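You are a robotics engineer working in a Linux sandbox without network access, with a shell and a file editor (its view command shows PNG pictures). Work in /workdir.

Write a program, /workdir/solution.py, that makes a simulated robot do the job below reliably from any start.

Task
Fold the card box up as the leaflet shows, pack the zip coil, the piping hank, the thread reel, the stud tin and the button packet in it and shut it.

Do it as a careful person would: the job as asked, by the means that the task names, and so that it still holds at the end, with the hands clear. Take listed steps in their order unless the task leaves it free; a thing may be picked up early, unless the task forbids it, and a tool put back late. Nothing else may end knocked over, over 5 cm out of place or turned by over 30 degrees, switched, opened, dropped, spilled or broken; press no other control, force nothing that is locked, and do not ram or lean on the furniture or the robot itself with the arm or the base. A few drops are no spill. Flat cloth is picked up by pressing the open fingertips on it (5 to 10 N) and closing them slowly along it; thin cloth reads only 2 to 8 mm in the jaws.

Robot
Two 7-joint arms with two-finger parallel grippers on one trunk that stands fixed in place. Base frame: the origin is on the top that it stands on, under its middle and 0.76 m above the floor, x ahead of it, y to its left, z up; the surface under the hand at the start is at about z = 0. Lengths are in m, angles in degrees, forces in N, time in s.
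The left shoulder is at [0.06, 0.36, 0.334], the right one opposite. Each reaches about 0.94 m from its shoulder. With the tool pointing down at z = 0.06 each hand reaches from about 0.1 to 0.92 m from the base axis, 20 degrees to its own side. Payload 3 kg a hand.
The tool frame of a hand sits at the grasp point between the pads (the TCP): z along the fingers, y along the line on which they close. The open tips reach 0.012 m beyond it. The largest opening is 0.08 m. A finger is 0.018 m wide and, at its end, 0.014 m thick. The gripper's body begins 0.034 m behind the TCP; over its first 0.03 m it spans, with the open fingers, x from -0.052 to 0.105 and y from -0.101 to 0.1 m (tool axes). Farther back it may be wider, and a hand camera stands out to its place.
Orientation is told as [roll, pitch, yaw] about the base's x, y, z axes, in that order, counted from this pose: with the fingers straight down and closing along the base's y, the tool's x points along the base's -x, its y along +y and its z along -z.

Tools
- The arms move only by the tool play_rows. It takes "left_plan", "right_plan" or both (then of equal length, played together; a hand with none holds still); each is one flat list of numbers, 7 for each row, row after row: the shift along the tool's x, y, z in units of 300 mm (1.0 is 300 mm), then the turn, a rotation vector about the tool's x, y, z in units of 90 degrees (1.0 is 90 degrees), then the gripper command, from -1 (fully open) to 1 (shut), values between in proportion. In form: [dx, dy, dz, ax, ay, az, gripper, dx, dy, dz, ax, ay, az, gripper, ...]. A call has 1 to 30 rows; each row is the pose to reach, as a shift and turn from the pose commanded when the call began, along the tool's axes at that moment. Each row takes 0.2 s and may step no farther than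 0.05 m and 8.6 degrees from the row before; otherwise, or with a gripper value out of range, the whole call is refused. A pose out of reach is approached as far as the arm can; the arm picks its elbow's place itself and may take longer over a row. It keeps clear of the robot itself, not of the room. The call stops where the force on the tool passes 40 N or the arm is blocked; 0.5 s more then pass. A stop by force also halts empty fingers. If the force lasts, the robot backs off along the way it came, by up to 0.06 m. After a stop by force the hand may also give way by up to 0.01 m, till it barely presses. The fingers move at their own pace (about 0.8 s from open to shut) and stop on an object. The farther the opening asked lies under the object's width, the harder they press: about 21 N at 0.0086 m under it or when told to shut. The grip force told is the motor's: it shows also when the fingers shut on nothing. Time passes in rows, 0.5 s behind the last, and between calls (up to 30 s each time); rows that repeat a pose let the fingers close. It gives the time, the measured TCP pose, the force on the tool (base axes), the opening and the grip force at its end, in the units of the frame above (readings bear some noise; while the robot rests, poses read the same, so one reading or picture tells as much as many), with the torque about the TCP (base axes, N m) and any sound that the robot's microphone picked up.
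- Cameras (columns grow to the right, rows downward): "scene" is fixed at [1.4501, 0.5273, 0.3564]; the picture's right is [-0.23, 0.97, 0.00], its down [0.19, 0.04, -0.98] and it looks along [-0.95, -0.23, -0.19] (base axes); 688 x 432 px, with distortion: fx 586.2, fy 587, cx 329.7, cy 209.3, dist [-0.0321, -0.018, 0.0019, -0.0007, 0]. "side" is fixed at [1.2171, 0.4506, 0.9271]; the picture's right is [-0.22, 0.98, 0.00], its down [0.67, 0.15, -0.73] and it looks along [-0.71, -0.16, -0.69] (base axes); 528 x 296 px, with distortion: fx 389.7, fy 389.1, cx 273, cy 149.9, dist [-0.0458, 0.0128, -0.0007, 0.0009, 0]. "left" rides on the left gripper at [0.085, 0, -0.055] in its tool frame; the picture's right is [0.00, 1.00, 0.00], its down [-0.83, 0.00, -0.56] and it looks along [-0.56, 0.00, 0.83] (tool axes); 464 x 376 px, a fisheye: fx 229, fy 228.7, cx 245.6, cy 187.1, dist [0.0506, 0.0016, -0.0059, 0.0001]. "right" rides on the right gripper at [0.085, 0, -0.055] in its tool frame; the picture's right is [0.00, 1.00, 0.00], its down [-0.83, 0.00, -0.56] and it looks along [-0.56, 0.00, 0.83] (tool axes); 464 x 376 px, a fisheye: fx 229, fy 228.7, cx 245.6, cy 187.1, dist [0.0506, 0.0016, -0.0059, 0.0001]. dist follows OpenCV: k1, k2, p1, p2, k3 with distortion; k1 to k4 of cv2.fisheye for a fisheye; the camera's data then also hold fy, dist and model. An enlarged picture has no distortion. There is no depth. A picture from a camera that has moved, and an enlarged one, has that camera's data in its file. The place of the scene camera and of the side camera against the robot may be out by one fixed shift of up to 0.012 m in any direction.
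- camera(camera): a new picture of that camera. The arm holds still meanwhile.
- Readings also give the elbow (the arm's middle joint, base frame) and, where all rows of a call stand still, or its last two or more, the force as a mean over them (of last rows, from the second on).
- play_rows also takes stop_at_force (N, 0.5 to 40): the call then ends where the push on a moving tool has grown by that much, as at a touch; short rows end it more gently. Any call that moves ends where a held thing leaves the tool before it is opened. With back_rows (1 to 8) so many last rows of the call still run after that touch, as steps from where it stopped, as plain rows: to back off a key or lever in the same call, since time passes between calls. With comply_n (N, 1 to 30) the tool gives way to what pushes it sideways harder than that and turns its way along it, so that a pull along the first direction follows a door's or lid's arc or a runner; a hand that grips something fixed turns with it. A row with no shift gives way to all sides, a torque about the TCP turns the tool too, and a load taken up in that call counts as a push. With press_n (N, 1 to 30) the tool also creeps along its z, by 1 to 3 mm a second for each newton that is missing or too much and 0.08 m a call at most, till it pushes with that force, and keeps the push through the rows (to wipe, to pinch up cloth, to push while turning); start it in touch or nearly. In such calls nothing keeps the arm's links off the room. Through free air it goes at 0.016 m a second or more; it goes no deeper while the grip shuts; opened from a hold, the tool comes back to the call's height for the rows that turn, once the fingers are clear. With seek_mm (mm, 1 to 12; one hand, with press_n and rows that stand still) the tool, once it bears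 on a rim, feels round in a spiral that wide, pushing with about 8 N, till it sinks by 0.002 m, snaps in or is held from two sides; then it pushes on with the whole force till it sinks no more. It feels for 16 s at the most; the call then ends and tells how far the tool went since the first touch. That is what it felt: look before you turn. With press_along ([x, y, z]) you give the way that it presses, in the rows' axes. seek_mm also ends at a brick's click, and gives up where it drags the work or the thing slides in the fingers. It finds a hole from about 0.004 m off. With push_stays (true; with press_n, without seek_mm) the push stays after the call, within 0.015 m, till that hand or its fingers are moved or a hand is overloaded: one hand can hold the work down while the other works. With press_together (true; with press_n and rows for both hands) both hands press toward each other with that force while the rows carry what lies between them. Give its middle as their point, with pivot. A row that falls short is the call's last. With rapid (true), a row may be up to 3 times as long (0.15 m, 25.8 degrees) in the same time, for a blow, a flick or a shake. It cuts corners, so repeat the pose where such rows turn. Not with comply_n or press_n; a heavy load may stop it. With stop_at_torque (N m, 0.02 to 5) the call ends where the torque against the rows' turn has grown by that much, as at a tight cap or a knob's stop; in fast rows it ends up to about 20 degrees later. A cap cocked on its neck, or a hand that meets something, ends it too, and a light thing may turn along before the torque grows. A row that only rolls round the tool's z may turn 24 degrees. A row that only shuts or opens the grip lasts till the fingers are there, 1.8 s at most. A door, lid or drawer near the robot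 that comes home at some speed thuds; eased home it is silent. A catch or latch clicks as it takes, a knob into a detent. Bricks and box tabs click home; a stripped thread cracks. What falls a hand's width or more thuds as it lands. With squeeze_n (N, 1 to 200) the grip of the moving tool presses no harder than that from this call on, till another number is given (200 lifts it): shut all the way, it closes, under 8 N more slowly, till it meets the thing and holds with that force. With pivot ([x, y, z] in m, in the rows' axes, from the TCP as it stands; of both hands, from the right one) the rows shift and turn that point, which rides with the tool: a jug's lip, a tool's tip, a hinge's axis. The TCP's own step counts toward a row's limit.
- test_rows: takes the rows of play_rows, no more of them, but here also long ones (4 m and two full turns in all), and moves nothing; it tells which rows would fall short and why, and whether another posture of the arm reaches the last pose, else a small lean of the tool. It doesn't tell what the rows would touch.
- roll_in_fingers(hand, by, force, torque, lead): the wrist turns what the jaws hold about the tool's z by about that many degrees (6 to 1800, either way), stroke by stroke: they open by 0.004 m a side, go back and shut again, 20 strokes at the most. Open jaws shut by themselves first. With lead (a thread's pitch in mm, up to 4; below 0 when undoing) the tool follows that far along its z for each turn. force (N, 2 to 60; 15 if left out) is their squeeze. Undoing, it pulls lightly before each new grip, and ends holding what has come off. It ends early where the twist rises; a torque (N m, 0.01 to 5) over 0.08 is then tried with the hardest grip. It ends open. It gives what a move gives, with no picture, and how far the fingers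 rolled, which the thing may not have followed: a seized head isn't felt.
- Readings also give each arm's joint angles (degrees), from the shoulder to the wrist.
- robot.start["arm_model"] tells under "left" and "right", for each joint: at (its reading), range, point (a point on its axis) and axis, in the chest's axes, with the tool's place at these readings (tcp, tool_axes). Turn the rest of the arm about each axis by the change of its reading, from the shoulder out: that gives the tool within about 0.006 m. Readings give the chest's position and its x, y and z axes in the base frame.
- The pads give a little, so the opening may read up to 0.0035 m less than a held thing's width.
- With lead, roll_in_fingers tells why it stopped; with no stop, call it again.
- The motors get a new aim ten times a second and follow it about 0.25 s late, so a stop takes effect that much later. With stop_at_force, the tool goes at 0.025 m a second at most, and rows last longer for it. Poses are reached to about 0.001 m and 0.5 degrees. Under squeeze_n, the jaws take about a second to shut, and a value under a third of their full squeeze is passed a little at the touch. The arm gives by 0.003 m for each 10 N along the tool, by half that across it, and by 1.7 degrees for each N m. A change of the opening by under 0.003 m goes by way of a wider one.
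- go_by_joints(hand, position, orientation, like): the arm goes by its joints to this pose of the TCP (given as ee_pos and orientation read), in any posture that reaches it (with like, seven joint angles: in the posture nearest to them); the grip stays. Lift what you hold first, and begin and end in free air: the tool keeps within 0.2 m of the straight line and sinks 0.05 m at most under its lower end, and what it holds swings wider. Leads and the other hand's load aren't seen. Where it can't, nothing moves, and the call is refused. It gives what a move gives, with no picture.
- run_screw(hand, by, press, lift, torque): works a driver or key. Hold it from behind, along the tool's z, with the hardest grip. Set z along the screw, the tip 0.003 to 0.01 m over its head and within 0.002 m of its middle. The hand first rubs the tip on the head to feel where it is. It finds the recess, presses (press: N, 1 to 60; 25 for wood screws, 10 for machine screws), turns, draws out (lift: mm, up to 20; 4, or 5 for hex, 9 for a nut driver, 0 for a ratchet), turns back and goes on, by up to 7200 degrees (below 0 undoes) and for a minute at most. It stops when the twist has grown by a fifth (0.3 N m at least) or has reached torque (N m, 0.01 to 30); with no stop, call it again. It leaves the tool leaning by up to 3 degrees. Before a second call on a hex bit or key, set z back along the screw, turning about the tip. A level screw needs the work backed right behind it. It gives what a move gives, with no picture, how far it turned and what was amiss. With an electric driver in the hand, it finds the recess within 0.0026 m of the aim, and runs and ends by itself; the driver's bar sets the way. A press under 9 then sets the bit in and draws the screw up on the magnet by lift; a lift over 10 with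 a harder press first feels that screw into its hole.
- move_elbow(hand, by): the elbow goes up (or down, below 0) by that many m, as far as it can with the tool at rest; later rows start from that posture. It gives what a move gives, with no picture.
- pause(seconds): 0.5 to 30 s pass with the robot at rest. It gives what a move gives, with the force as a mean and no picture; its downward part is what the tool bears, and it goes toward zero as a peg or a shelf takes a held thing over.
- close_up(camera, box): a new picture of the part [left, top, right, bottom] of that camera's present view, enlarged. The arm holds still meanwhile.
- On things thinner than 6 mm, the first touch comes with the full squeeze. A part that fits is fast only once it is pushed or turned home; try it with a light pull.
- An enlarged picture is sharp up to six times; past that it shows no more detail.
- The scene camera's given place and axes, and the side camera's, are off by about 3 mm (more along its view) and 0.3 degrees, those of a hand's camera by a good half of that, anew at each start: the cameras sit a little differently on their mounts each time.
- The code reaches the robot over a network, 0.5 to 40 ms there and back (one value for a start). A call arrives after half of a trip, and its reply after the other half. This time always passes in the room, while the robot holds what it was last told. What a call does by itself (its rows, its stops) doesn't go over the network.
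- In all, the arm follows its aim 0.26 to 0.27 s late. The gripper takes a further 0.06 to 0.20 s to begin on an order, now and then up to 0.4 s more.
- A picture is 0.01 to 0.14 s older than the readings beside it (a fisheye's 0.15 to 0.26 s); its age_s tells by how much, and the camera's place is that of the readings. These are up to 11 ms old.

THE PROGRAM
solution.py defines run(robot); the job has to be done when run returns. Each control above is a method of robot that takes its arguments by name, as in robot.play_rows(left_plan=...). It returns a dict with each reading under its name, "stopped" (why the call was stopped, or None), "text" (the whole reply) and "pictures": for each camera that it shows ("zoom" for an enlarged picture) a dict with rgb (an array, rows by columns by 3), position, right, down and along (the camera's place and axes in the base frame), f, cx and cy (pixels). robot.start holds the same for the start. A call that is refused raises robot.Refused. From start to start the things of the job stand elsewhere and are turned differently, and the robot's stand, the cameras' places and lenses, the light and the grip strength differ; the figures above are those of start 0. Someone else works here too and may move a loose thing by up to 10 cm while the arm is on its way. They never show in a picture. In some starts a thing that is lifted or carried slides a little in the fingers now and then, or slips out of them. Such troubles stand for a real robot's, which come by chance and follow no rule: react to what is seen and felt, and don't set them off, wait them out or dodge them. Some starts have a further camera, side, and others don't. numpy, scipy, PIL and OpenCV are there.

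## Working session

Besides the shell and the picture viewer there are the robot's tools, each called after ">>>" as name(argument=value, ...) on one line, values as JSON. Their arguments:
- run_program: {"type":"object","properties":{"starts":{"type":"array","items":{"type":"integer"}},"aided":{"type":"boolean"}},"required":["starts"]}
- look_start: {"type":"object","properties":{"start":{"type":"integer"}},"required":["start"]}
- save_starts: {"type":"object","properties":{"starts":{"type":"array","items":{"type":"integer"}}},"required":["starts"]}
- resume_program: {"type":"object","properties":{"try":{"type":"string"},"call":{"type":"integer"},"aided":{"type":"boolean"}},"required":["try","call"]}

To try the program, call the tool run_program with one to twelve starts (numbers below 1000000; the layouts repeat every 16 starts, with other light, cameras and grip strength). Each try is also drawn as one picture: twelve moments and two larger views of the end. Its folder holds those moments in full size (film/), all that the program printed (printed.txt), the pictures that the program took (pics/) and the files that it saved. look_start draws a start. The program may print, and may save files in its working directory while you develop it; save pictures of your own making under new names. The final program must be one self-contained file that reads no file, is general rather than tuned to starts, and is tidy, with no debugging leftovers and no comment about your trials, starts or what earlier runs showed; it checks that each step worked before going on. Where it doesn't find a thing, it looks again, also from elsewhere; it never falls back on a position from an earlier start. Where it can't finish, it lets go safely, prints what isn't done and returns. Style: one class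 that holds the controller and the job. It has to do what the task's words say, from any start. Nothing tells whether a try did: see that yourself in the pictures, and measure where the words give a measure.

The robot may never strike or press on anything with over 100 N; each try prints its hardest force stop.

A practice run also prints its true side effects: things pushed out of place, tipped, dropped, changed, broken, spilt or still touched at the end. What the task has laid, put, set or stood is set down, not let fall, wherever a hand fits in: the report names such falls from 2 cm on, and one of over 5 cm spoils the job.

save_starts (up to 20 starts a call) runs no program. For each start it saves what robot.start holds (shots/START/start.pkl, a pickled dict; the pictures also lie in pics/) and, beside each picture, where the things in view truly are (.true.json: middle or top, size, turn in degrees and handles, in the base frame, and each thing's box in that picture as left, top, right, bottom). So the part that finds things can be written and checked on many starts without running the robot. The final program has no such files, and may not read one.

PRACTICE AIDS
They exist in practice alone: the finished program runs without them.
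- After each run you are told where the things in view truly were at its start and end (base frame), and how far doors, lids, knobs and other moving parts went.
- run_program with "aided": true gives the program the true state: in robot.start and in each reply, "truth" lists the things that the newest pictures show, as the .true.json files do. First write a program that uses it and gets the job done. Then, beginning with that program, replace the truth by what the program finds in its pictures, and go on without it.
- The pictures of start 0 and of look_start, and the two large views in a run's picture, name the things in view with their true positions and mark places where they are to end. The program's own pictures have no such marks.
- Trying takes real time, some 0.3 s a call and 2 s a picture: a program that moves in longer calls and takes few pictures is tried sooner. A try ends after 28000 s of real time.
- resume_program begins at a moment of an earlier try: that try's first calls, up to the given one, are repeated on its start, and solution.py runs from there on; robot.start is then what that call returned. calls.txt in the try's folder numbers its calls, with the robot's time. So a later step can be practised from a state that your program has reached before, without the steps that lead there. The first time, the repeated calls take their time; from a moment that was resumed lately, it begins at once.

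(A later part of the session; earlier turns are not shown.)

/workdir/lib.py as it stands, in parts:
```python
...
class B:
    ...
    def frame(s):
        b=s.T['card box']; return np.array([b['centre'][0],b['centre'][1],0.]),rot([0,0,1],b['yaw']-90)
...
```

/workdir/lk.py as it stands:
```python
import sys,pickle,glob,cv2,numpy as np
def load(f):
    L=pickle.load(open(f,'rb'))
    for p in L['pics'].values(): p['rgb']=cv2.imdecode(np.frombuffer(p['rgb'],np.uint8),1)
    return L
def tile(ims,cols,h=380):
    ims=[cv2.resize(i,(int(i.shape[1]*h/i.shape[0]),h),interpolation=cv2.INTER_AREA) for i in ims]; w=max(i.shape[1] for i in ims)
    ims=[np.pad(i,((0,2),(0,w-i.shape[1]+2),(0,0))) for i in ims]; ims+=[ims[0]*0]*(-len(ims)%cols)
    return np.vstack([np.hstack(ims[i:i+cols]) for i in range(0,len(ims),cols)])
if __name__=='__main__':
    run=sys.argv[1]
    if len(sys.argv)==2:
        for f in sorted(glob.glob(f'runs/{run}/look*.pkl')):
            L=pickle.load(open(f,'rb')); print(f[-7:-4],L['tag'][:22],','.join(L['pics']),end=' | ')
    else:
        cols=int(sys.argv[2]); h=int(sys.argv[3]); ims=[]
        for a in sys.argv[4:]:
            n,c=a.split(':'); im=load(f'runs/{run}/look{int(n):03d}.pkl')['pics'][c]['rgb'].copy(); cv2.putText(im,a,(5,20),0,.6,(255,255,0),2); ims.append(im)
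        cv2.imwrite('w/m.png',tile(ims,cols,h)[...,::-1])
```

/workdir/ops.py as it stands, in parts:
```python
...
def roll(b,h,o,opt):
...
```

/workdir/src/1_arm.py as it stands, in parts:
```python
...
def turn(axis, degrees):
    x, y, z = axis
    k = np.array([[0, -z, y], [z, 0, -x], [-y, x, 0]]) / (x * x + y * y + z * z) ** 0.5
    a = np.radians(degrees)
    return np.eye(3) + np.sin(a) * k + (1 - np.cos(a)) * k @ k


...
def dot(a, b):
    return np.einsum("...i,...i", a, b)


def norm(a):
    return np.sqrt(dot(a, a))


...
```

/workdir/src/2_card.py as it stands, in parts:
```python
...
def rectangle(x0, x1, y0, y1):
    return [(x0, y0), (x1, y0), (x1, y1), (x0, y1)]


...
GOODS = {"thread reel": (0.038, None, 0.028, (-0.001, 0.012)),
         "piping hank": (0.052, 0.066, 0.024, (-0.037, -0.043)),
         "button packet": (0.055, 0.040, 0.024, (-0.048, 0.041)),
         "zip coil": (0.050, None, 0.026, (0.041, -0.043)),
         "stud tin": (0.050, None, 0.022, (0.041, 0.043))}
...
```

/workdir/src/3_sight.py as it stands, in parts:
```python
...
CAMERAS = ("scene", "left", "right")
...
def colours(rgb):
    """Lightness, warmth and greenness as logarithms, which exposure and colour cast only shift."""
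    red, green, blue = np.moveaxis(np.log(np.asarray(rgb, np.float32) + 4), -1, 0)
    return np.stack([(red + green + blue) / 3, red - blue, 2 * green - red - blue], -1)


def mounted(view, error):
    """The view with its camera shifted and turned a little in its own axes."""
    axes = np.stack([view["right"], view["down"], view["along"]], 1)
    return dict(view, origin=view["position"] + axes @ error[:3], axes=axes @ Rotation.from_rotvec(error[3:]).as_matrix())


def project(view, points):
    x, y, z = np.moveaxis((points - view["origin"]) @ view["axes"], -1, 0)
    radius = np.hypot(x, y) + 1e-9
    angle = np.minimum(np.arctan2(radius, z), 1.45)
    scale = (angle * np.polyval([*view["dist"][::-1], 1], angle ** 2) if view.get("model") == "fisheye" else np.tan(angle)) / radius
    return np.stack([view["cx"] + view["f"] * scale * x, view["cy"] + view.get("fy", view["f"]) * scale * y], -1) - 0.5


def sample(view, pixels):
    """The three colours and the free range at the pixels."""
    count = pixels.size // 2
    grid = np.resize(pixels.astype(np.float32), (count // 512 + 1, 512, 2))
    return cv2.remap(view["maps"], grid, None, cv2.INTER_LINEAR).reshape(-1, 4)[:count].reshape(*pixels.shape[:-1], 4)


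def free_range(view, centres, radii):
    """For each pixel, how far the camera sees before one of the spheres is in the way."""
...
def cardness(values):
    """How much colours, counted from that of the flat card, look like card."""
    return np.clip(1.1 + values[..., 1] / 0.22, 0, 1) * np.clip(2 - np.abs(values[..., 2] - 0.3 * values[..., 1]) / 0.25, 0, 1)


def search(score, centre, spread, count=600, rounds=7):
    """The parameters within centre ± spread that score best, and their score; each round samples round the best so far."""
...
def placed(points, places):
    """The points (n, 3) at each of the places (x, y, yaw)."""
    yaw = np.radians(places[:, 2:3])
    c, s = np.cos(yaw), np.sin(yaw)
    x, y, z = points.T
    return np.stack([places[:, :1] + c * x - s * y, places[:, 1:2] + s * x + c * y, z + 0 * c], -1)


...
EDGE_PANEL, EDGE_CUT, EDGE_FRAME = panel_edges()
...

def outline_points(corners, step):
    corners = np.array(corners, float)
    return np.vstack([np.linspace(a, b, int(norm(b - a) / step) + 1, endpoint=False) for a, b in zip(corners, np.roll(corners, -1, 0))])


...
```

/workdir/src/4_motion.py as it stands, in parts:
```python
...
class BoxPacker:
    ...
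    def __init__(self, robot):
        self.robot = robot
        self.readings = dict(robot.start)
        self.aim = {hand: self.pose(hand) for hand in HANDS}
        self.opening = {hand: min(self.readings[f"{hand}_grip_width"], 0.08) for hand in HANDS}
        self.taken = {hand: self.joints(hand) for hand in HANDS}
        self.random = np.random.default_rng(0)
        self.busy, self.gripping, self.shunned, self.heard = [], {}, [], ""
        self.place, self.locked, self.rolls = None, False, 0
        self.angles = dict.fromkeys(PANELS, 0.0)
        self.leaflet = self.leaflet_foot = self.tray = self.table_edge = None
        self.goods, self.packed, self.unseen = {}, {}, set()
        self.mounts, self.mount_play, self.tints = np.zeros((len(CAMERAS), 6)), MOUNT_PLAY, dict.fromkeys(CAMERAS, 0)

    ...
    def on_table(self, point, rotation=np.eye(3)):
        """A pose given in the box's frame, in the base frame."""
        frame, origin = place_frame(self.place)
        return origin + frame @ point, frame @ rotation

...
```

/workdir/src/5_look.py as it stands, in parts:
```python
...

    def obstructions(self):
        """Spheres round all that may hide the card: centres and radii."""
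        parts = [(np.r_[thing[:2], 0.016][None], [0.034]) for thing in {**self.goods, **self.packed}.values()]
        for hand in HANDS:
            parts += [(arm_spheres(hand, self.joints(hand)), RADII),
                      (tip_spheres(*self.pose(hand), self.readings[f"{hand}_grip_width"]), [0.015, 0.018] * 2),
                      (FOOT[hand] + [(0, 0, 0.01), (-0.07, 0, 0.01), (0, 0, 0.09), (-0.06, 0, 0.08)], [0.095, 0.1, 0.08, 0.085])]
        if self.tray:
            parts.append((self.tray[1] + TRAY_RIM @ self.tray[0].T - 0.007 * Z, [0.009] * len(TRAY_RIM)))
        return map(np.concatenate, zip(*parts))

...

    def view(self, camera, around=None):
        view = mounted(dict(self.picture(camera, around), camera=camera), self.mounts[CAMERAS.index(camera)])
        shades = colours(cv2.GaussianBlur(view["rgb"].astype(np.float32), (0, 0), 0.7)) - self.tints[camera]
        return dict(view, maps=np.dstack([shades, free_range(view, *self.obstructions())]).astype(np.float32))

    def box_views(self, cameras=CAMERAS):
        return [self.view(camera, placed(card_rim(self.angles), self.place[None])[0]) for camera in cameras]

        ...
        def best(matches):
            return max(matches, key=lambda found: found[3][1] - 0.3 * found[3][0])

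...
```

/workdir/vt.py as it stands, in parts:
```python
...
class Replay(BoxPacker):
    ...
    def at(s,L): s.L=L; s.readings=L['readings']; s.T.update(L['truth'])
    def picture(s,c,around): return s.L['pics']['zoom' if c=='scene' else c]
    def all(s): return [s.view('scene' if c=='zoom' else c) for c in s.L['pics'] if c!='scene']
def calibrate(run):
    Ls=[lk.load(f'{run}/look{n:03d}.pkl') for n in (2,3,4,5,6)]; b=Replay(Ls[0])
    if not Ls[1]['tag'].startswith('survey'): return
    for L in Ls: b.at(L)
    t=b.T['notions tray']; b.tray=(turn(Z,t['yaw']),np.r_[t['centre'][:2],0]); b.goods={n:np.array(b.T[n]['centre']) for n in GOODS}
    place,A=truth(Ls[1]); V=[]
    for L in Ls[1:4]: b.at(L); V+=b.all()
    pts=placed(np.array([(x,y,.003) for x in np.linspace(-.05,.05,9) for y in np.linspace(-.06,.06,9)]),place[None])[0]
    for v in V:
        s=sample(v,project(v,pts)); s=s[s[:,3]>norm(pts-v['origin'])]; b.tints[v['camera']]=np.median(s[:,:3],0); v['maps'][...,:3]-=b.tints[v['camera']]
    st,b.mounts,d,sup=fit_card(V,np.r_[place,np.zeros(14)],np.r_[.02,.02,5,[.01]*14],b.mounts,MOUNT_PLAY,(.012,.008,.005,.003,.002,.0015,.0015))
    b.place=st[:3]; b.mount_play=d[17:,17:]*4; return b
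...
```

View /workdir/w/m.png

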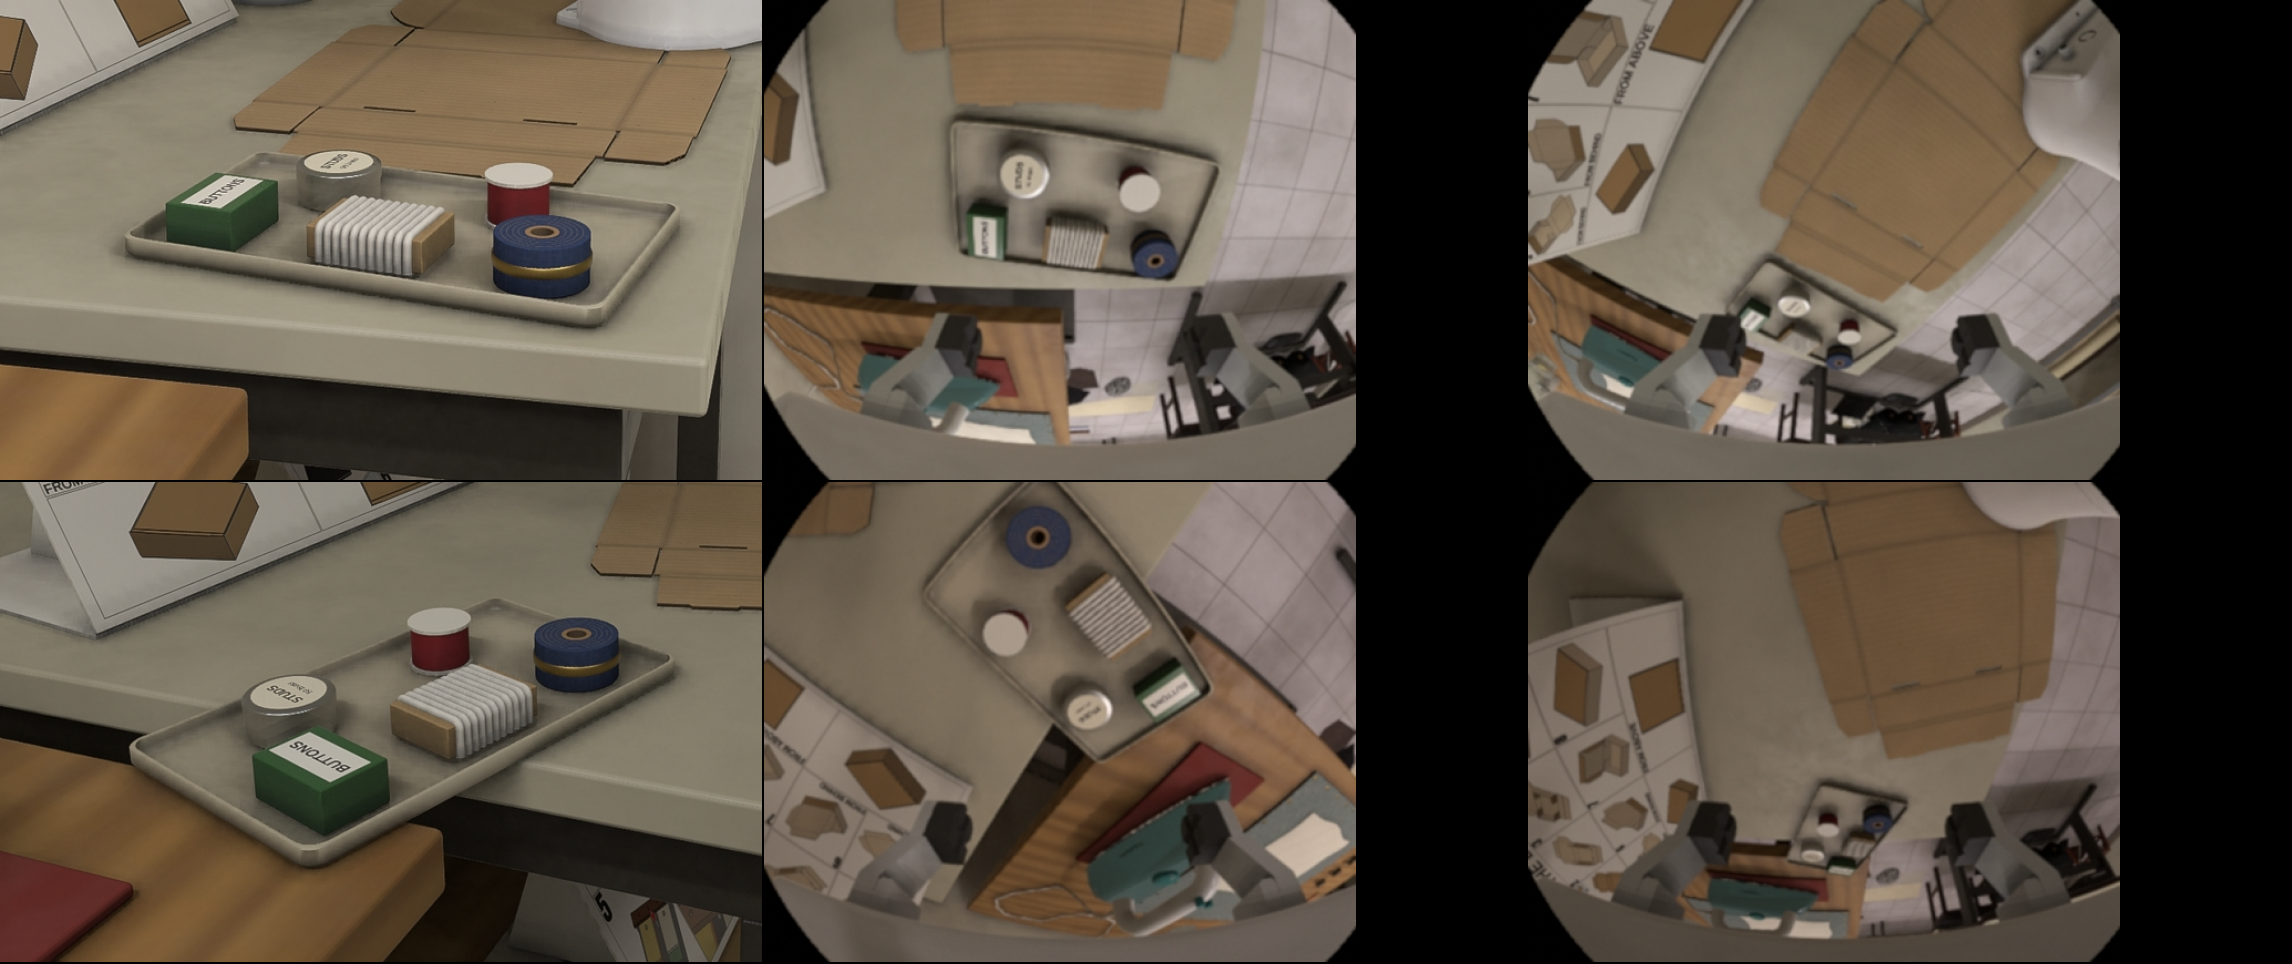

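```bash
cd /workdir && grep -h "^hover" runs/07[23]_*/out.txt | sort | uniq -c; grep -n -A8 "pack the" runs/073_start36/out.txt | cut -c1-170 | head -70; python3 - <<'E'
import lk,glob,numpy as np
for r in sorted(glob.glob('runs/073*')):
    last={}
    import pickle
    for f in sorted(glob.glob(r+'/look*.pkl')):
        L=pickle.load(open(f,'rb'))
        for n in ('thread reel','piping hank','button packet','zip coil','stud tin','notions tray','leaflet'):
            if n in L['truth']:
                t=L['truth'][n]; c=np.r_[t['centre'],t['yaw']]
                if n in last and np.abs(c-last[n])[:2].max()>.004 and last[n][0]>.4 and c[0]>.4 and c[2]<.04: print(r,f[-7:-4],L['tag'],n,last[n],c)
                last[n]=c
E
```

```text
     72 hover left
     24 hover right
93:pack the thread reel
94-  left works, clear 0.018 [-10.  14. 178.]
95-   grip 0.0 [-0.4  0.3 -0.6]
96-   tilt 17.204650534085253 carried 0.0 [ 0.4 -0.5 -0.6]
97-   set 0.0 [ 0.4  0.  -0.3]
98-   t=827 cpu=92 FW:90 WT:81 IW:98 BW:22 tuck:57 LS:90 LW:90 LFE:90 LBE:94 RS:91 RW:95 RFE:90 RBE:94 [ 0.345  0.325 84.   ]
99:pack the stud tin
100-  left works, clear 0.013 [19.  0.  0.]
101-   grip 0.0479 [-0.5 -0.3 -0.3]
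102-   tilt 19.0 carried 0.0479 [ 0.2  0.5 -1.6]
103-   set 0.0479 [ 0.5  0.2 -1.9]
104-   t=846 cpu=92 FW:90 WT:81 IW:98 BW:22 tuck:57 LS:90 LW:90 LFE:90 LBE:94 RS:91 RW:95 RFE:90 RBE:94 [ 0.345  0.325 84.   ]
105:pack the button packet
106-  left works, clear 0.016 [19.  0.  0.]
107-   grip 0.0538 [-0.4  0.5  0.8]
108-   tilt 19.0 carried 0.0538 [-0.5  0.5  0.7]
109-STOP stopped in row 7 (left hand): the force on the tool changed by as much as w
110-   set 0.0538 [ 0.1 -0.2  0.4]
111-   t=862 cpu=93 FW:90 WT:81 IW:98 BW:22 tuck:57 LS:90 LW:90 LFE:90 LBE:94 RS:91 RW:95 RFE:90 RBE:94 [ 0.345  0.325 84.   ]
112:pack the zip coil
113-  left works, clear 0.018 [0. 0. 0.]
114-   grip 0.0494 [-0.5  0.1  0.3]
115-   tilt 0.0 carried 0.0494 [-0.4  0.5 -1. ]
116-STOP stopped in row 7 (left hand): the force on the tool changed by as much as w
117-   set 0.0494 [ 0.1  0.2 -0.1]
118-   t=879 cpu=93 FW:90 WT:81 IW:98 BW:22 tuck:57 LS:90 LW:90 LFE:90 LBE:94 RS:91 RW:95 RFE:90 RBE:94 [ 0.345  0.325 84.   ]
119:pack the piping hank
120-  left works, clear 0.018 [0. 0. 0.]
121-STOP stopped in row 6 (left hand): the force on the tool passed its limit at 40 
122-   t=885 cpu=94 FW:90 WT:81 IW:98 BW:22 tuck:57 LS:90 LW:90 LFE:90 LBE:94 RS:91 RW:95 RFE:90 RBE:94 [ 0.345  0.325 84.   ]
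123:pack the piping hank
124-  left works, clear 0.018 [0. 0. 0.]
125-STOP stopped in row 1 (left hand): the force on the tool passed its limit at 40 
126-   t=891 cpu=94 FW:90 WT:81 IW:98 BW:22 tuck:57 LS:90 LW:90 LFE:90 LBE:94 RS:91 RW:95 RFE:90 RBE:94 [ 0.345  0.325 84.   ]
127:pack the piping hank
128-  left works, clear 0.018 [0. 0. 0.]
129-   THING MOVED (array([0.607, 0.276]), -85.0) (array([0.611, 0.278]), -86.0)
130-   t=893 cpu=94 FW:90 WT:81 IW:98 BW:22 tuck:57 LS:90 LW:90 LFE:90 LBE:94 RS:91 RW:95 RFE:90 RBE:94 [ 0.345  0.325 84.   ]
131:pack the piping hank
132-  left works, clear 0.018 [0. 0. 0.]
133-STOP stopped in row 6 (left hand): the force on the tool passed its limit at 40 
134-   t=897 cpu=95 FW:90 WT:81 IW:98 BW:22 tuck:57 LS:90 LW:90 LFE:90 LBE:94 RS:91 RW:95 RFE:90 RBE:94 [ 0.345  0.325 84.   ]
135-Traceback (most recent call last):
136-  File "solution.py", line 1557, in run
137-    try: b.update(); b.locate_box(); job(b)
138-                                     ~~~^^^
139-  File "solution.py", line 1568, in job
--
143:    self.insist(f"pack the {name}", lambda: self.pack(name), [], lambda: name not in self.goods)
144-    ~~~~~~~~~~~^^^^^^^^^^^^^^^^^^^^^^^^^^^^^^^^^^^^^^^^^^^^^^^^^^^^^^^^^^^^^^^^^^^^^^^^^^^^^^^^^
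145-  File "solution.py", line 1458, in insist
146-    raise RuntimeError(f"it didn't manage to {task}")
147:RuntimeError: it didn't manage to pack the piping hank
runs/073_start36 065 carry thread reel thread reel [ 5.27e-01  3.20e-01  1.80e-02 -1.75e+02] [ 5.51e-01  2.89e-01  1.80e-02 -1.74e+02]
runs/073_start36 079 measure  thread reel [ 5.51e-01  2.89e-01  1.80e-02 -1.74e+02] [ 5.55e-01  2.89e-01  1.80e-02 -1.74e+02]
runs/073_start36 079 measure  piping hank [ 6.07e-01  2.76e-01  1.60e-02 -1.75e+02] [ 6.11e-01  2.78e-01  1.60e-02 -1.76e+02]
runs/073_start36 079 measure  notions tray [ 5.71e-01  2.74e-01  6.00e-03 -1.75e+02] [ 5.75e-01  2.75e-01  6.00e-03 -1.76e+02]
runs/073_start37 079 carry stud tin stud tin [0.589 0.279 0.015 2.   ] [ 0.53   0.207  0.015 -5.   ]
runs/073_start42 045 confirm thread reel [ 5.07e-01  2.60e-01  1.80e-02 -1.73e+02] [ 5.34e-01  2.10e-01  1.80e-02 -1.71e+02]
runs/073_start44 026 measure right back ear thread reel [ 5.92e-01  1.52e-01  1.80e-02 -1.10e+02] [ 5.98e-01  1.40e-01  1.80e-02 -1.07e+02]
runs/073_start44 026 measure right back ear piping hank [ 6.65e-01  2.07e-01  1.60e-02 -1.10e+02] [ 6.67e-01  1.98e-01  1.60e-02 -1.07e+02]
runs/073_start44 026 measure right back ear zip coil [ 5.80e-01  2.37e-01  1.70e-02 -1.10e+02] [ 5.81e-01  2.24e-01  1.70e-02 -1.07e+02]
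runs/073_start44 026 measure right back ear stud tin [ 6.97e-01  1.17e-01  1.50e-02 -1.10e+02] [ 7.03e-01  1.10e-01  1.50e-02 -1.07e+02]
runs/073_start44 045 confirm notions tray [ 6.53e-01  1.73e-01  6.00e-03 -1.10e+02] [ 6.57e-01  1.63e-01  6.00e-03 -1.07e+02]
runs/073_start44 077 locate piping hank [ 0.447  0.32   0.015 -6.   ] [5.19e-01 3.46e-01 1.50e-02 3.00e+01]
runs/073_start44 077 locate zip coil [ 4.55e-01  3.97e-01  1.60e-02 -9.80e+01] [ 4.80e-01  4.13e-01  1.60e-02 -6.20e+01]
runs/073_start44 079 peak notions tray [ 6.57e-01  1.63e-01  6.00e-03 -1.07e+02] [ 6.62e-01  1.58e-01  6.00e-03 -1.06e+02]
runs/073_start44 082 peak thread reel [ 4.54e-01  3.50e-01  1.70e-02 -6.20e+01] [ 4.51e-01  3.54e-01  1.70e-02 -6.20e+01]
runs/073_start44 082 peak button packet [ 4.50e-01  2.95e-01  1.50e-02 -1.51e+02] [ 4.46e-01  2.99e-01  1.50e-02 -1.51e+02]
runs/073_start44 082 peak zip coil [ 4.80e-01  4.13e-01  1.60e-02 -6.20e+01] [ 4.78e-01  4.17e-01  1.60e-02 -6.30e+01]
runs/073_start44 082 peak stud tin [ 4.04e-01  3.71e-01  1.40e-02 -6.20e+01] [ 4.01e-01  3.76e-01  1.40e-02 -6.30e+01]
```

```bash
cd /workdir && cp -r src old/src_ctx14a && python3 - <<'E'
s=open('src/3_sight.py').read()
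s=s.replace('''    """The three colours and the free range at the pixels."""''','''    """The three colours, counted from those of the flat card, and the free range at the pixels."""''')
s=s.replace('''.reshape(-1, 4)[:count].reshape(*pixels.shape[:-1], 4)
''','''.reshape(-1, 4)[:count].reshape(*pixels.shape[:-1], 4) - view["tint"]
''')
s=s.replace('''    """How much colours, counted from that of the flat card, look like card."""\n''','')
s=s[:s.index("def outline_points")]+'''# Colours as they differ from the flat card's, and how much they vary.
PAINTS = {"card": (0, 0, 0, 0.4, 0.14, 0.1), "table": (0.1, -0.29, -0.02, 0.4, 0.07, 0.04), "paper": (0.45, -0.41, -0.095, 0.35, 0.07, 0.04),
          "white": (0.58, -0.41, -0.09, 0.22, 0.06, 0.08), "cream": (0.54, -0.34, -0.055, 0.22, 0.05, 0.08),
          "cord": (0.39, -0.41, -0.1, 0.3, 0.07, 0.08), "steel": (-0.05, -0.33, -0.05, 0.35, 0.08, 0.08),
          "red": (-1.1, 0.48, -1, 0.6, 0.35, 0.45), "blue": (-0.45, -0.88, -0.28, 0.5, 0.22, 0.2),
          "green": (-0.7, -0.36, 0.62, 0.8, 0.22, 0.3), "brown": (-0.1, -0.05, -0.03, 0.6, 0.14, 0.12)}
ROOM_TINT = np.array([0.14, -0.315, -0.045])


def ring(radius, z, count=16):
    around = np.linspace(0, 2 * np.pi, count, endpoint=False)
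    return np.c_[radius * np.cos(around), radius * np.sin(around), np.full(count, z)]


def frame_points(x, y, z, step=8):
    """Points round a rectangle of those half sizes."""
    corners = np.c_[rectangle(-x, x, -y, y), [z] * 4]
    return np.vstack([np.linspace(a, b, int(norm(b - a) / step) + 1, endpoint=False) for a, b in zip(corners, np.roll(corners, -1, 0))])


def grid_points(xs, ys, z):
    return np.array([(x, y, z) for x in xs for y in ys], float)


def painted(*parts):
    """A pattern to look for. Each part has points (mm), their paint and a weight, negative where that paint must not be."""
    return [np.concatenate(column) for column in zip(*[
        (np.asarray(points) / 1000, np.tile(PAINTS[paint], (len(points), 1)), np.full(len(points), weight / len(points)))
        for points, paint, weight in parts])]


def likeness(views, pattern, places):
    """How well the views show a pattern at each of the places: about 1 at best."""
    (points, paints, weights), score = pattern, 0
    points = placed(points, places)
    for view in views:
        values = sample(view, project(view, points))
        misfit = (values[..., :3] - paints[:, :3]) / paints[:, 3:]
        score += np.where(values[..., 3] > norm(points - view["origin"]), np.exp(-dot(misfit, misfit) / 2), 0.3 * (weights < 0)) @ weights
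    return score / len(views)


def seek(views, pattern, centre, spread, count=600):
    return search(functools.partial(likeness, views, pattern), centre, spread, count)


def blank_pattern():
    rim, outward = 1000 * EDGE_FRAME[EDGE_CUT][::2, :, 0], EDGE_FRAME[EDGE_CUT][::2, :, 2]
    depths = np.resize([4, 12, 30], len(rim))[:, None]
    return painted((rim - depths * outward, "card", 1), (rim + depths * outward, "card", -1))


def leaflet_pattern():
    """The leaflet's margins, from the middle of its foot; it leans back by 30 degrees, and the table shows in front of it."""
    def sheet(across, up):
        return grid_points(across, up, 0) @ turn(X, 60).T

    across, up = np.linspace(-200, 200, 15), np.linspace(20, 280, 8)
    return painted((sheet(across, (4, 14)), "paper", 0.5), (sheet((-206, -196, 196, 206), up), "paper", 0.3),
                   (sheet(across[::2], up), "paper", 0.2), (grid_points(across, (-6, -16, -40), 0), "paper", -0.5),
                   (sheet((-230, -216, 216, 230), up[:5]), "paper", -0.3))


BLANK, LEAFLET = blank_pattern(), leaflet_pattern()
TABLE_EDGE = painted((grid_points(range(-200, 201, 20), (-3, -8, -16), 0), "table", 1), (grid_points(range(-200, 201, 20), (3, 8, 16), 0), "table", -1))
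# The things stand with the line on which the jaws close along y.
LOOKS = {"thread reel": painted((ring(16.5, 32), "white", 0.3), (ring(7, 32, 8), "white", 0.3), (ring(22, 32), "white", -0.4),
                                (np.r_[ring(17, 22), ring(17, 12)], "red", 1)),
         "stud tin": painted((ring(18, 26), "cream", 0.5), (ring(9, 26, 8), "cream", 0.2), (ring(23, 26), "steel", 0.3),
                             (ring(29, 26), "cream", -0.3), (np.r_[ring(17, 16), ring(17, 6)], "red", -1)),
         "zip coil": painted((np.r_[ring(22.5, 30), ring(13, 30)], "blue", 0.8), (ring(6.5, 30, 8), "brown", 0.3), (ring(28, 30), "blue", -0.5)),
         "button packet": painted((frame_points(10, 22.5, 28), "white", 0.4), (grid_points((-18, -15, 15, 18), range(-24, 25, 8), 28), "green", 0.6),
                                  (frame_points(23, 30.5, 28), "green", -0.3)),
         "piping hank": painted((grid_points(range(-24, 25, 6), (-22, -8, 8, 22), 28), "cord", 0.6),
                                (grid_points((-30.5, 30.5), range(-21, 22, 6), 25), "brown", 0.5),
                                (frame_points(37, 29, 27), "brown", -0.3), (frame_points(31, 30, 28), "cord", -0.3))}
TRAY_RIM = frame_points(78, 133, 12, 11) / 1000


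def rim_contrast(views, places):
    """How much the tray's rim at each of the places stands out from the shade on either side of it."""
    points, score = placed(np.vstack([TRAY_RIM + k * np.sign(TRAY_RIM) * (np.abs(TRAY_RIM) > [0.0779, 0.1329, 1]) - abs(k) * Z
                                      for k in (0, 0.004, -0.004)]), places), 0
    for view in views:
        top, outer, inner = np.split(sample(view, project(view, points)), 3, 1)
        score += (np.clip(top[..., 0] - np.minimum(outer, inner)[..., 0], -0.1, 0.3) * (np.minimum(outer, inner)[..., 3] > 1)).mean(1)
    return score
'''
open('src/3_sight.py','w').write(s)
s=open('src/4_motion.py').read()
s=s.replace("dict.fromkeys(CAMERAS, 0)","np.zeros((len(CAMERAS), 4), np.float32)")
s=s.replace("self.leaflet = self.leaflet_foot = self.tray = self.table_edge = None","self.leaflet = self.leaflet_foot = self.tray = np.eye(3), -9 * X, np.zeros(3), np.zeros(3)\n        self.table_edge = np.inf")
open('src/4_motion.py','w').write(s)
s=open('src/5_look.py').read()
s=s.replace('''    def obstructions(self):
        """Spheres round all that may hide the card: centres and radii."""
        parts = [(np.r_[thing[:2], 0.016][None], [0.034]) for thing in {**self.goods, **self.packed}.values()]
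''','''    def obstructions(self, things):
        """Spheres round the robot and, if asked, round tray and goods: centres and radii."""
        parts = [(self.tray[1] + TRAY_RIM @ self.tray[0].T - 0.007 * Z, [0.009] * len(TRAY_RIM))] * things
        parts += [(np.r_[self.whereabouts(name)[:2], 0.016][None], [0.034]) for name in {**self.goods, **self.packed} if things]
''')
s=s.replace('''        if self.tray:
            parts.append((self.tray[1] + TRAY_RIM @ self.tray[0].T - 0.007 * Z, [0.009] * len(TRAY_RIM)))
''','')
a=s.index("    def view(self"); b=s.index("    def box_views")
s=s[:a]+'''    def view(self, camera, around=None, things=True):
        i = CAMERAS.index(camera)
        view = mounted(dict(self.picture(camera, around), camera=camera, tint=self.tints[i]), self.mounts[i])
        shades = colours(cv2.GaussianBlur(view["rgb"].astype(np.float32), (0, 0), 0.7))
        return dict(view, maps=np.dstack([shades, free_range(view, *self.obstructions(things))]).astype(np.float32))

    def whereabouts(self, name):
        """A thing's place on the table. That of a packed thing is kept in the box's frame."""
        if name in self.goods:
            return self.goods[name]
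        return np.r_[self.on_table(self.packed[name] * [1, 1, 0])[0][:2], self.packed[name][2] + self.place[2]]

'''+s[b:]
open('src/5_look.py','w').write(s)
s=open('vt.py').read()
s=s.replace("s=sample(v,project(v,pts)); s=s[s[:,3]>norm(pts-v['origin'])]; b.tints[v['camera']]=np.median(s[:,:3],0); v['maps'][...,:3]-=b.tints[v['camera']]","s=sample(v,project(v,pts)); s=s[s[:,3]>norm(pts-v['origin'])]; v['tint'][:3]+=np.median(s[:,:3],0)")
s=s.replace("def all(s): return [s.view('scene' if c=='zoom' else c) for","def all(s,things=True): return [s.view('scene' if c=='zoom' else c,None,things) for")
open('vt.py','w').write(s)
E
cat > t3.py <<'E'
exec(open('vt.py').read())
import json
def tru(T,n):
    t=T[n]; return np.r_[t['centre'][:2],t['yaw']+(90 if (t['size'][0]-GOODS[n][0])**2 < (t['size'][1]-GOODS[n][0])**2 else 0)]
def err(p,q,n=None): d=(p-q)*[1000,1000,1]; d[2]=0 if n and not GOODS[n][1] else (d[2]+90)%180-90; return d
for run in sorted(glob.glob('runs/07[23]*')):
    b=calibrate(run); V={}
    for n,c in ((2,'zoom'),(6,'left')):
        L=lk.load(f'{run}/look{n:03d}.pkl'); b.at(L); V[c]=b.all(False)[0]
    print(run[-2:],end=' '); t=time.process_time(); P={}
    for n in GOODS:
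        q=tru(b.T,n); p,sc=seek(list(V.values()),LOOKS[n],np.r_[q[:2]+[.03,-.02],0],(.15,.15,90*bool(GOODS[n][1])),4000); P[n]=p
        e=err(p,q,n); print(n[:3],'%.1f %.0f'%(norm(e[:2]),e[2]),'%.2f %.2f |'%tuple(likeness([v],LOOKS[n],p[None])[0] for v in V.values()),end=' ')
    T=b.T['notions tray']; q=np.r_[T['centre'][:2],T['yaw']]
    c=np.r_[np.mean([p[:2] for p in P.values()],0),P['piping hank'][2]]
    p,sc=search(functools.partial(rim_contrast,list(V.values())),c,(.025,.025,8),2000); print('tray',err(c,q),err(p,q),'%.2f'%sc,'%.1fs'%(time.process_time()-t))
E
timeout 500 python3 t3.py
```

```text
16 thr 1.1 0 1.20 0.63 | pip 1.2 0 0.78 0.88 | but 2.3 -1 0.75 0.46 | zip 1.7 0 0.67 0.83 | stu 1.6 0 0.82 0.55 | tray [  5.8  -4.4 -89.8] [ 32.9 -12.3 -82.9] 0.24 1.7s
17 thr 0.9 0 1.21 0.82 | pip 2.7 2 0.68 0.92 | but 1.3 0 0.79 0.79 | zip 1.6 0 0.80 0.88 | stu 1.2 0 0.87 0.76 | tray [ -5.2   2.5 -88. ] [ 21.9   4.9 -89. ] 0.23 1.4s
18 thr 0.4 0 1.09 0.55 | pip 1.2 1 0.79 0.90 | but 1.9 0 0.77 0.65 | zip 0.9 0 0.71 0.94 | stu 0.8 0 0.81 0.64 | tray [  5.8  -2.8 -88.7] [  9.9 -15.  -88.7] 0.21 1.2s
19 thr 2.6 0 1.16 0.79 | pip 1.9 1 0.69 0.92 | but 2.3 1 0.73 0.80 | zip 2.6 0 0.79 0.86 | stu 2.7 0 0.88 0.71 | tray [ -6.7   1.3 -89.3] [ 17.    7.2 -85.2] 0.22 1.0s
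20 thr 0.3 0 1.02 0.57 | pip 1.5 -0 0.84 0.92 | but 2.0 -0 0.75 0.66 | zip 0.6 0 0.84 1.01 | stu 2.2 0 0.86 0.77 | tray [ 6.3 -3.9 89.7] [-13.3 -14.   84.6] 0.22 1.1s
21 thr 0.6 0 1.18 0.76 | pip 5.3 -1 0.86 0.80 | but 2.0 -0 0.79 0.75 | zip 2.0 0 0.88 0.91 | stu 2.4 0 0.86 0.35 | tray [-5.8  1.4 88.7] [12.2 -9.2 87.7] 0.18 1.2s
23 thr 1.3 0 1.02 0.70 | pip 1.6 -0 0.80 0.90 | but 1.3 0 0.79 0.79 | zip 1.3 0 0.73 0.88 | stu 1.3 0 0.83 0.69 | tray [-7.  -0.8 89.9] [-23.3 -20.   86.4] 0.17 1.1s
24 thr 1.4 0 1.04 0.63 | pip 2.0 1 0.82 0.82 | but 1.4 -0 0.79 0.25 | zip 1.0 0 0.86 0.90 | stu 1.5 0 0.86 0.70 | tray [ 6.8 -2.5 89.6] [36.9 -8.3 84.2] 0.22 1.0s
25 thr 0.6 0 1.04 0.52 | pip 3.6 0 0.78 0.90 | but 2.1 -0 0.73 0.53 | zip 0.3 0 0.80 0.79 | stu 3.2 0 0.89 0.56 | tray [  5.5  -4.5 -89.7] [ -7.9 -22.8 -85.7] 0.25 1.1s
26 thr 0.6 0 1.22 0.53 | pip 3.8 -2 0.81 0.72 | but 0.7 1 0.76 0.49 | zip 0.8 0 0.86 0.91 | stu 1.5 0 0.82 0.67 | tray [ 8.1 -2.2 87.9] [ 13.1 -13.7  83.3] 0.19 1.0s
27 thr 0.5 0 1.14 0.60 | pip 0.4 -0 0.62 0.94 | but 2.5 -3 0.75 0.79 | zip 1.6 0 0.83 0.92 | stu 1.6 0 0.90 0.74 | tray [ 3.9 -6.5 89.8] [ 34.5 -29.5  89.1] 0.23 1.1s
29 thr 2.4 0 1.09 0.57 | pip 13.6 0 0.74 0.77 | but 5.6 0 0.80 0.28 | zip 2.1 0 0.70 0.92 | stu 1.5 0 0.86 0.55 | tray [  7.8   4.9 -89.6] [33.8 29.4 89.1] 0.18 1.1s
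32 thr 2.7 0 1.10 0.63 | pip 1.6 1 0.76 0.83 | but 1.0 -0 0.69 0.47 | zip 1.4 0 0.87 0.83 | stu 1.6 0 0.80 0.70 | tray [  7.2  -4.1 -89. ] [ 36.9 -21.2 -84.2] 0.17 1.1s
33 thr 0.9 0 1.03 0.75 | pip 3.9 2 0.78 0.86 | but 2.2 0 0.83 0.79 | zip 1.1 0 0.92 0.66 | stu 2.1 0 0.88 0.79 | tray [ -6.1   2.  -88.2] [ 18.8 -14.1  87.5] 0.19 1.0s
34 thr 0.5 0 1.05 0.57 | pip 2.4 -0 0.79 0.93 | but 1.9 -0 0.81 0.61 | zip 1.1 0 0.76 0.98 | stu 1.3 0 0.82 0.76 | tray [ 6.2 -4.3 89.7] [-16.3 -14.5  88.4] 0.18 1.1s
36 thr 1.6 0 1.26 0.51 | pip 2.3 -0 0.77 0.83 | but 0.7 1 0.76 0.57 | zip 0.3 0 0.92 0.97 | stu 1.2 0 0.79 0.73 | tray [ 6.9 -3.1 89.8] [ 27.9 -13.7  84.2] 0.23 1.0s
37 thr 1.1 0 1.05 0.70 | pip 1.1 0 0.73 0.90 | but 2.3 -2 0.80 0.74 | zip 2.0 0 0.93 0.76 | stu 2.9 0 0.87 0.73 | tray [ -7.3   3.4 -90. ] [ 2.5  3.8 87.7] 0.19 1.4s
39 thr 1.3 0 1.16 0.57 | pip 3.8 -0 0.80 0.94 | but 3.6 -0 0.73 0.77 | zip 3.1 0 0.68 0.90 | stu 2.6 0 0.88 0.62 | tray [-6.3 -2.4 89.9] [-34.3 -28.   88.1] 0.20 1.0s
40 thr 1.2 0 1.05 0.68 | pip 1.5 0 0.78 0.86 | but 0.4 1 0.74 0.22 | zip 1.0 0 0.84 0.87 | stu 1.0 0 0.88 0.73 | tray [ 5.5 -2.4 89.4] [12.6 -6.  83.1] 0.19 1.1s
42 thr 0.7 0 1.13 0.57 | pip 2.2 1 0.54 0.86 | but 1.5 0 0.63 0.35 | zip 1.8 0 0.78 0.88 | stu 1.4 0 0.82 0.72 | tray [  7.6  -2.1 -88.8] [ 38.5  10.7 -83.7] 0.21 1.1s
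44 thr 0.3 0 1.15 0.60 | pip 1.8 0 0.61 0.90 | but 1.1 1 0.73 0.29 | zip 0.4 0 0.84 0.99 | stu 1.6 0 0.85 0.72 | tray [  5.1   4.3 -89.6] [26.3 29.  87.5] 0.17 1.1s
45 thr 2.1 0 1.21 0.54 | pip 4.8 1 0.76 0.88 | but 2.8 0 0.74 0.25 | zip 2.4 0 0.70 0.98 | stu 0.7 0 0.77 0.65 | tray [  7.4   3.  -89.3] [ 35.   35.  -86.5] 0.22 0.9s
46 thr 1.1 0 1.04 0.51 | pip 1.3 -1 0.75 0.89 | but 0.6 -0 0.83 0.79 | zip 0.1 0 0.82 0.92 | stu 1.2 0 0.85 0.63 | tray [-7.  -0.5 89.2] [ 19.   12.2 -88.2] 0.20 1.4s
47 thr 1.4 0 1.06 0.52 | pip 0.6 1 0.77 0.80 | but 3.0 2 0.68 0.34 | zip 2.0 0 0.68 0.95 | stu 4.5 0 0.85 0.55 | tray [  5.2   0.3 -89.3] [ 31.   30.1 -85.5] 0.20 1.2s
```

```bash
cd /workdir && python3 - <<'E'
s=open('src/3_sight.py').read()
s=s.replace('''    return search(functools.partial(likeness, views, pattern), centre, spread, count)
''','''    score = functools.partial(likeness, views, pattern)
    return search(score, search(score, centre, spread, count)[0], np.minimum(spread, (0.012, 0.012, 6)), 200)
''')
s=s.replace('''(grid_points(range(-24, 25, 6), (-22, -8, 8, 22), 28), "cord", 0.6)''','''(np.r_[frame_points(25, 22, 28, 3), grid_points(range(-18, 19, 3), (0,), 28)], "cord", 0.7)''')
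s=s.replace('''(frame_points(37, 29, 27), "brown", -0.3), (frame_points(31, 30, 28), "cord", -0.3))''','''(frame_points(37, 29, 27), "brown", -0.2), (frame_points(31, 30, 28), "cord", -0.4))''')
s=s.replace('"cord": (0.39, -0.41, -0.1, 0.3, 0.07, 0.08)','"cord": (0.39, -0.41, -0.1, 0.4, 0.07, 0.08)')
open('src/3_sight.py','w').write(s)
s=open('t3.py').read()
s=s.replace("P['piping hank'][2]]","P['piping hank'][2]+90]").replace("'%.1f %.0f'%(norm(e[:2]),e[2])","'%.0f %.0f %.0f'%(*(turn(Z,-q[2])[:2,:2]@e[:2]),e[2])")
open('t3.py','w').write(s)
E
timeout 500 python3 t3.py
```

```text
16 thr -0 -1 0 1.21 0.63 | pip 1 1 -0 0.92 0.97 | but -0 -2 -1 0.75 0.46 | zip -2 0 0 0.66 0.84 | stu 1 1 0 0.81 0.55 | tray [ 5.7 -4.4 -0.4] [ 4.  -1.1 -0.3] 0.45 1.5s
17 thr 0 -1 0 1.21 0.81 | pip -0 -3 0 0.76 1.05 | but -1 1 -0 0.79 0.80 | zip 1 -1 0 0.81 0.88 | stu 0 -1 0 0.88 0.75 | tray [-5.2  2.5  0.3] [ 0.9 -0.5  0. ] 0.48 2.2s
18 thr 0 -0 0 1.09 0.56 | pip 0 1 1 0.91 1.05 | but 0 -2 0 0.77 0.65 | zip -1 -0 0 0.71 0.94 | stu 0 1 0 0.81 0.64 | tray [ 5.9 -2.6  0.8] [2.5 0.3 0.4] 0.46 1.3s
19 thr -1 -2 0 1.16 0.79 | pip -1 -1 -0 0.78 1.05 | but -2 2 1 0.75 0.79 | zip -1 -2 0 0.79 0.86 | stu -2 -2 0 0.88 0.71 | tray [-6.7  1.3 -0.1] [-0.9 -0.8  0.5] 0.48 1.3s
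20 thr 0 -0 0 1.02 0.57 | pip 1 1 -0 0.91 1.02 | but 1 -2 -0 0.75 0.66 | zip -0 1 0 0.84 1.01 | stu 0 2 0 0.86 0.77 | tray [ 6.4 -3.9 -0.5] [-0.5 -1.2 -0.4] 0.50 1.5s
21 thr 0 -0 0 1.18 0.76 | pip -1 -2 -1 0.90 0.95 | but -2 -0 -0 0.79 0.75 | zip -1 -1 0 0.88 0.91 | stu -1 -2 0 0.86 0.35 | tray [-6.4  1.4 -0.9] [ 0.3 -1.5 -0. ] 0.49 1.4s
23 thr -1 -1 0 1.02 0.70 | pip -0 -1 0 0.91 1.00 | but -0 1 0 0.79 0.79 | zip -1 -1 0 0.74 0.88 | stu -1 0 0 0.82 0.69 | tray [-7.1 -0.6  0. ] [-1.3  0.7  0. ] 0.46 1.6s
24 thr -1 0 0 1.04 0.63 | pip 1 2 -1 0.82 0.92 | but -1 1 -0 0.79 0.26 | zip -1 1 0 0.86 0.90 | stu -1 1 0 0.86 0.70 | tray [ 6.8 -2.5 -1.8] [2.  0.5 0.1] 0.44 1.3s
25 thr -0 -1 0 1.04 0.52 | pip 1 3 -0 0.81 1.01 | but 1 -2 -0 0.73 0.53 | zip -0 0 0 0.80 0.79 | stu 3 2 0 0.89 0.56 | tray [ 5.4 -4.4 -0.4] [-10.5  -6.6   0.2] 0.40 1.5s
26 thr -1 -0 0 1.22 0.53 | pip 0 -0 -0 0.81 0.95 | but -0 1 0 0.76 0.49 | zip -1 1 0 0.86 0.91 | stu -1 1 0 0.81 0.67 | tray [ 7.3 -2.3 -0.1] [1.9 0.6 0. ] 0.50 1.3s
27 thr -0 0 0 1.14 0.60 | pip 0 0 0 0.75 1.07 | but 2 1 -0 0.80 0.84 | zip -2 0 0 0.83 0.92 | stu -0 2 0 0.90 0.74 | tray [ 4.  -6.5  0.1] [-7.2  3.5 -0.5] 0.52 1.4s
29 thr -2 -2 0 1.09 0.57 | pip -2 3 0 0.87 0.80 | but -6 -1 0 0.80 0.28 | zip -2 -1 0 0.71 0.92 | stu 1 -1 0 0.86 0.54 | tray [6.  3.7 0.3] [-5.8  9.9 -0. ] 0.45 1.5s
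32 thr -2 -2 0 1.10 0.63 | pip -0 2 1 0.81 0.95 | but -1 0 -0 0.68 0.48 | zip -1 -0 0 0.87 0.83 | stu -1 1 0 0.80 0.70 | tray [ 7.2 -4.1  0.6] [ 3.6 -0.7 -0.2] 0.47 1.2s
33 thr 0 -1 0 1.03 0.75 | pip -1 -4 0 0.91 0.93 | but -1 2 0 0.83 0.79 | zip -1 -1 0 0.92 0.65 | stu -1 -2 0 0.87 0.80 | tray [-6.   2.1  0.4] [-0.4 -0.6  0.3] 0.46 1.4s
34 thr -0 0 0 1.06 0.57 | pip 1 2 -1 0.93 1.07 | but 1 -2 0 0.81 0.61 | zip -1 0 0 0.76 0.98 | stu 0 1 0 0.82 0.77 | tray [ 6.2 -4.2 -0.8] [ 2.5 -1.1  0.2] 0.46 1.5s
36 thr -1 -1 0 1.26 0.51 | pip -0 2 -0 0.86 0.94 | but 0 -1 -0 0.78 0.57 | zip -0 -0 0 0.92 0.97 | stu 1 1 0 0.79 0.73 | tray [ 6.8 -3.  -0.4] [ 1.3 -0.2 -0.4] 0.53 1.3s
37 thr 0 1 0 1.05 0.70 | pip -0 -1 -0 0.90 0.99 | but 1 2 -2 0.80 0.74 | zip -2 1 0 0.93 0.76 | stu -2 1 0 0.87 0.72 | tray [-7.2  3.5 -0.1] [-1.7  0.7 -0.2] 0.44 1.6s
39 thr -0 -1 0 1.16 0.57 | pip -3 -1 -0 0.86 1.01 | but -3 3 -0 0.74 0.77 | zip -0 -3 0 0.68 0.91 | stu -2 -2 0 0.87 0.62 | tray [-6.4 -2.4 -0.1] [ 0.9 -0.6  0.6] 0.44 1.4s
40 thr 1 -1 0 1.05 0.68 | pip 0 1 1 0.89 1.01 | but 0 -0 1 0.74 0.23 | zip -1 -1 0 0.84 0.87 | stu 0 1 0 0.88 0.73 | tray [ 5.6 -2.1 -0.5] [-0.  -4.8 -0.6] 0.43 1.5s
42 thr -0 -1 0 1.13 0.57 | pip 1 2 1 0.56 0.95 | but -1 1 1 0.63 0.35 | zip -2 -0 0 0.78 0.88 | stu 0 1 0 0.82 0.72 | tray [ 7.7 -2.   1.3] [ 4.  -7.   0.1] 0.47 1.2s
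44 thr -0 0 0 1.15 0.60 | pip 2 1 1 0.72 0.98 | but -1 -1 1 0.73 0.29 | zip -0 0 0 0.84 0.99 | stu 2 0 0 0.85 0.72 | tray [5.1 4.3 0.9] [ 1.5 -0.1  0.4] 0.41 1.2s
45 thr -1 -2 0 1.21 0.54 | pip -1 5 0 0.84 0.91 | but -3 -0 1 0.74 0.26 | zip -2 -1 0 0.70 0.98 | stu -0 1 0 0.77 0.66 | tray [7.3 3.3 0.2] [1.2 2.7 0.4] 0.45 1.4s
46 thr 1 1 0 1.04 0.51 | pip 1 -2 -0 0.85 0.98 | but 1 0 -0 0.83 0.79 | zip 0 0 0 0.83 0.92 | stu -1 0 0 0.86 0.63 | tray [-7.1 -0.4 -0.4] [ 0.2  1.5 -0.6] 0.47 1.3s
47 thr 1 0 0 1.06 0.52 | pip 1 -0 1 0.69 0.98 | but -2 -5 1 0.77 0.33 | zip 2 1 0 0.68 0.95 | stu 4 -0 0 0.85 0.55 | tray [ 4.9 -0.1  0.9] [-0.2 -0.4  0.6] 0.43 1.4s
```

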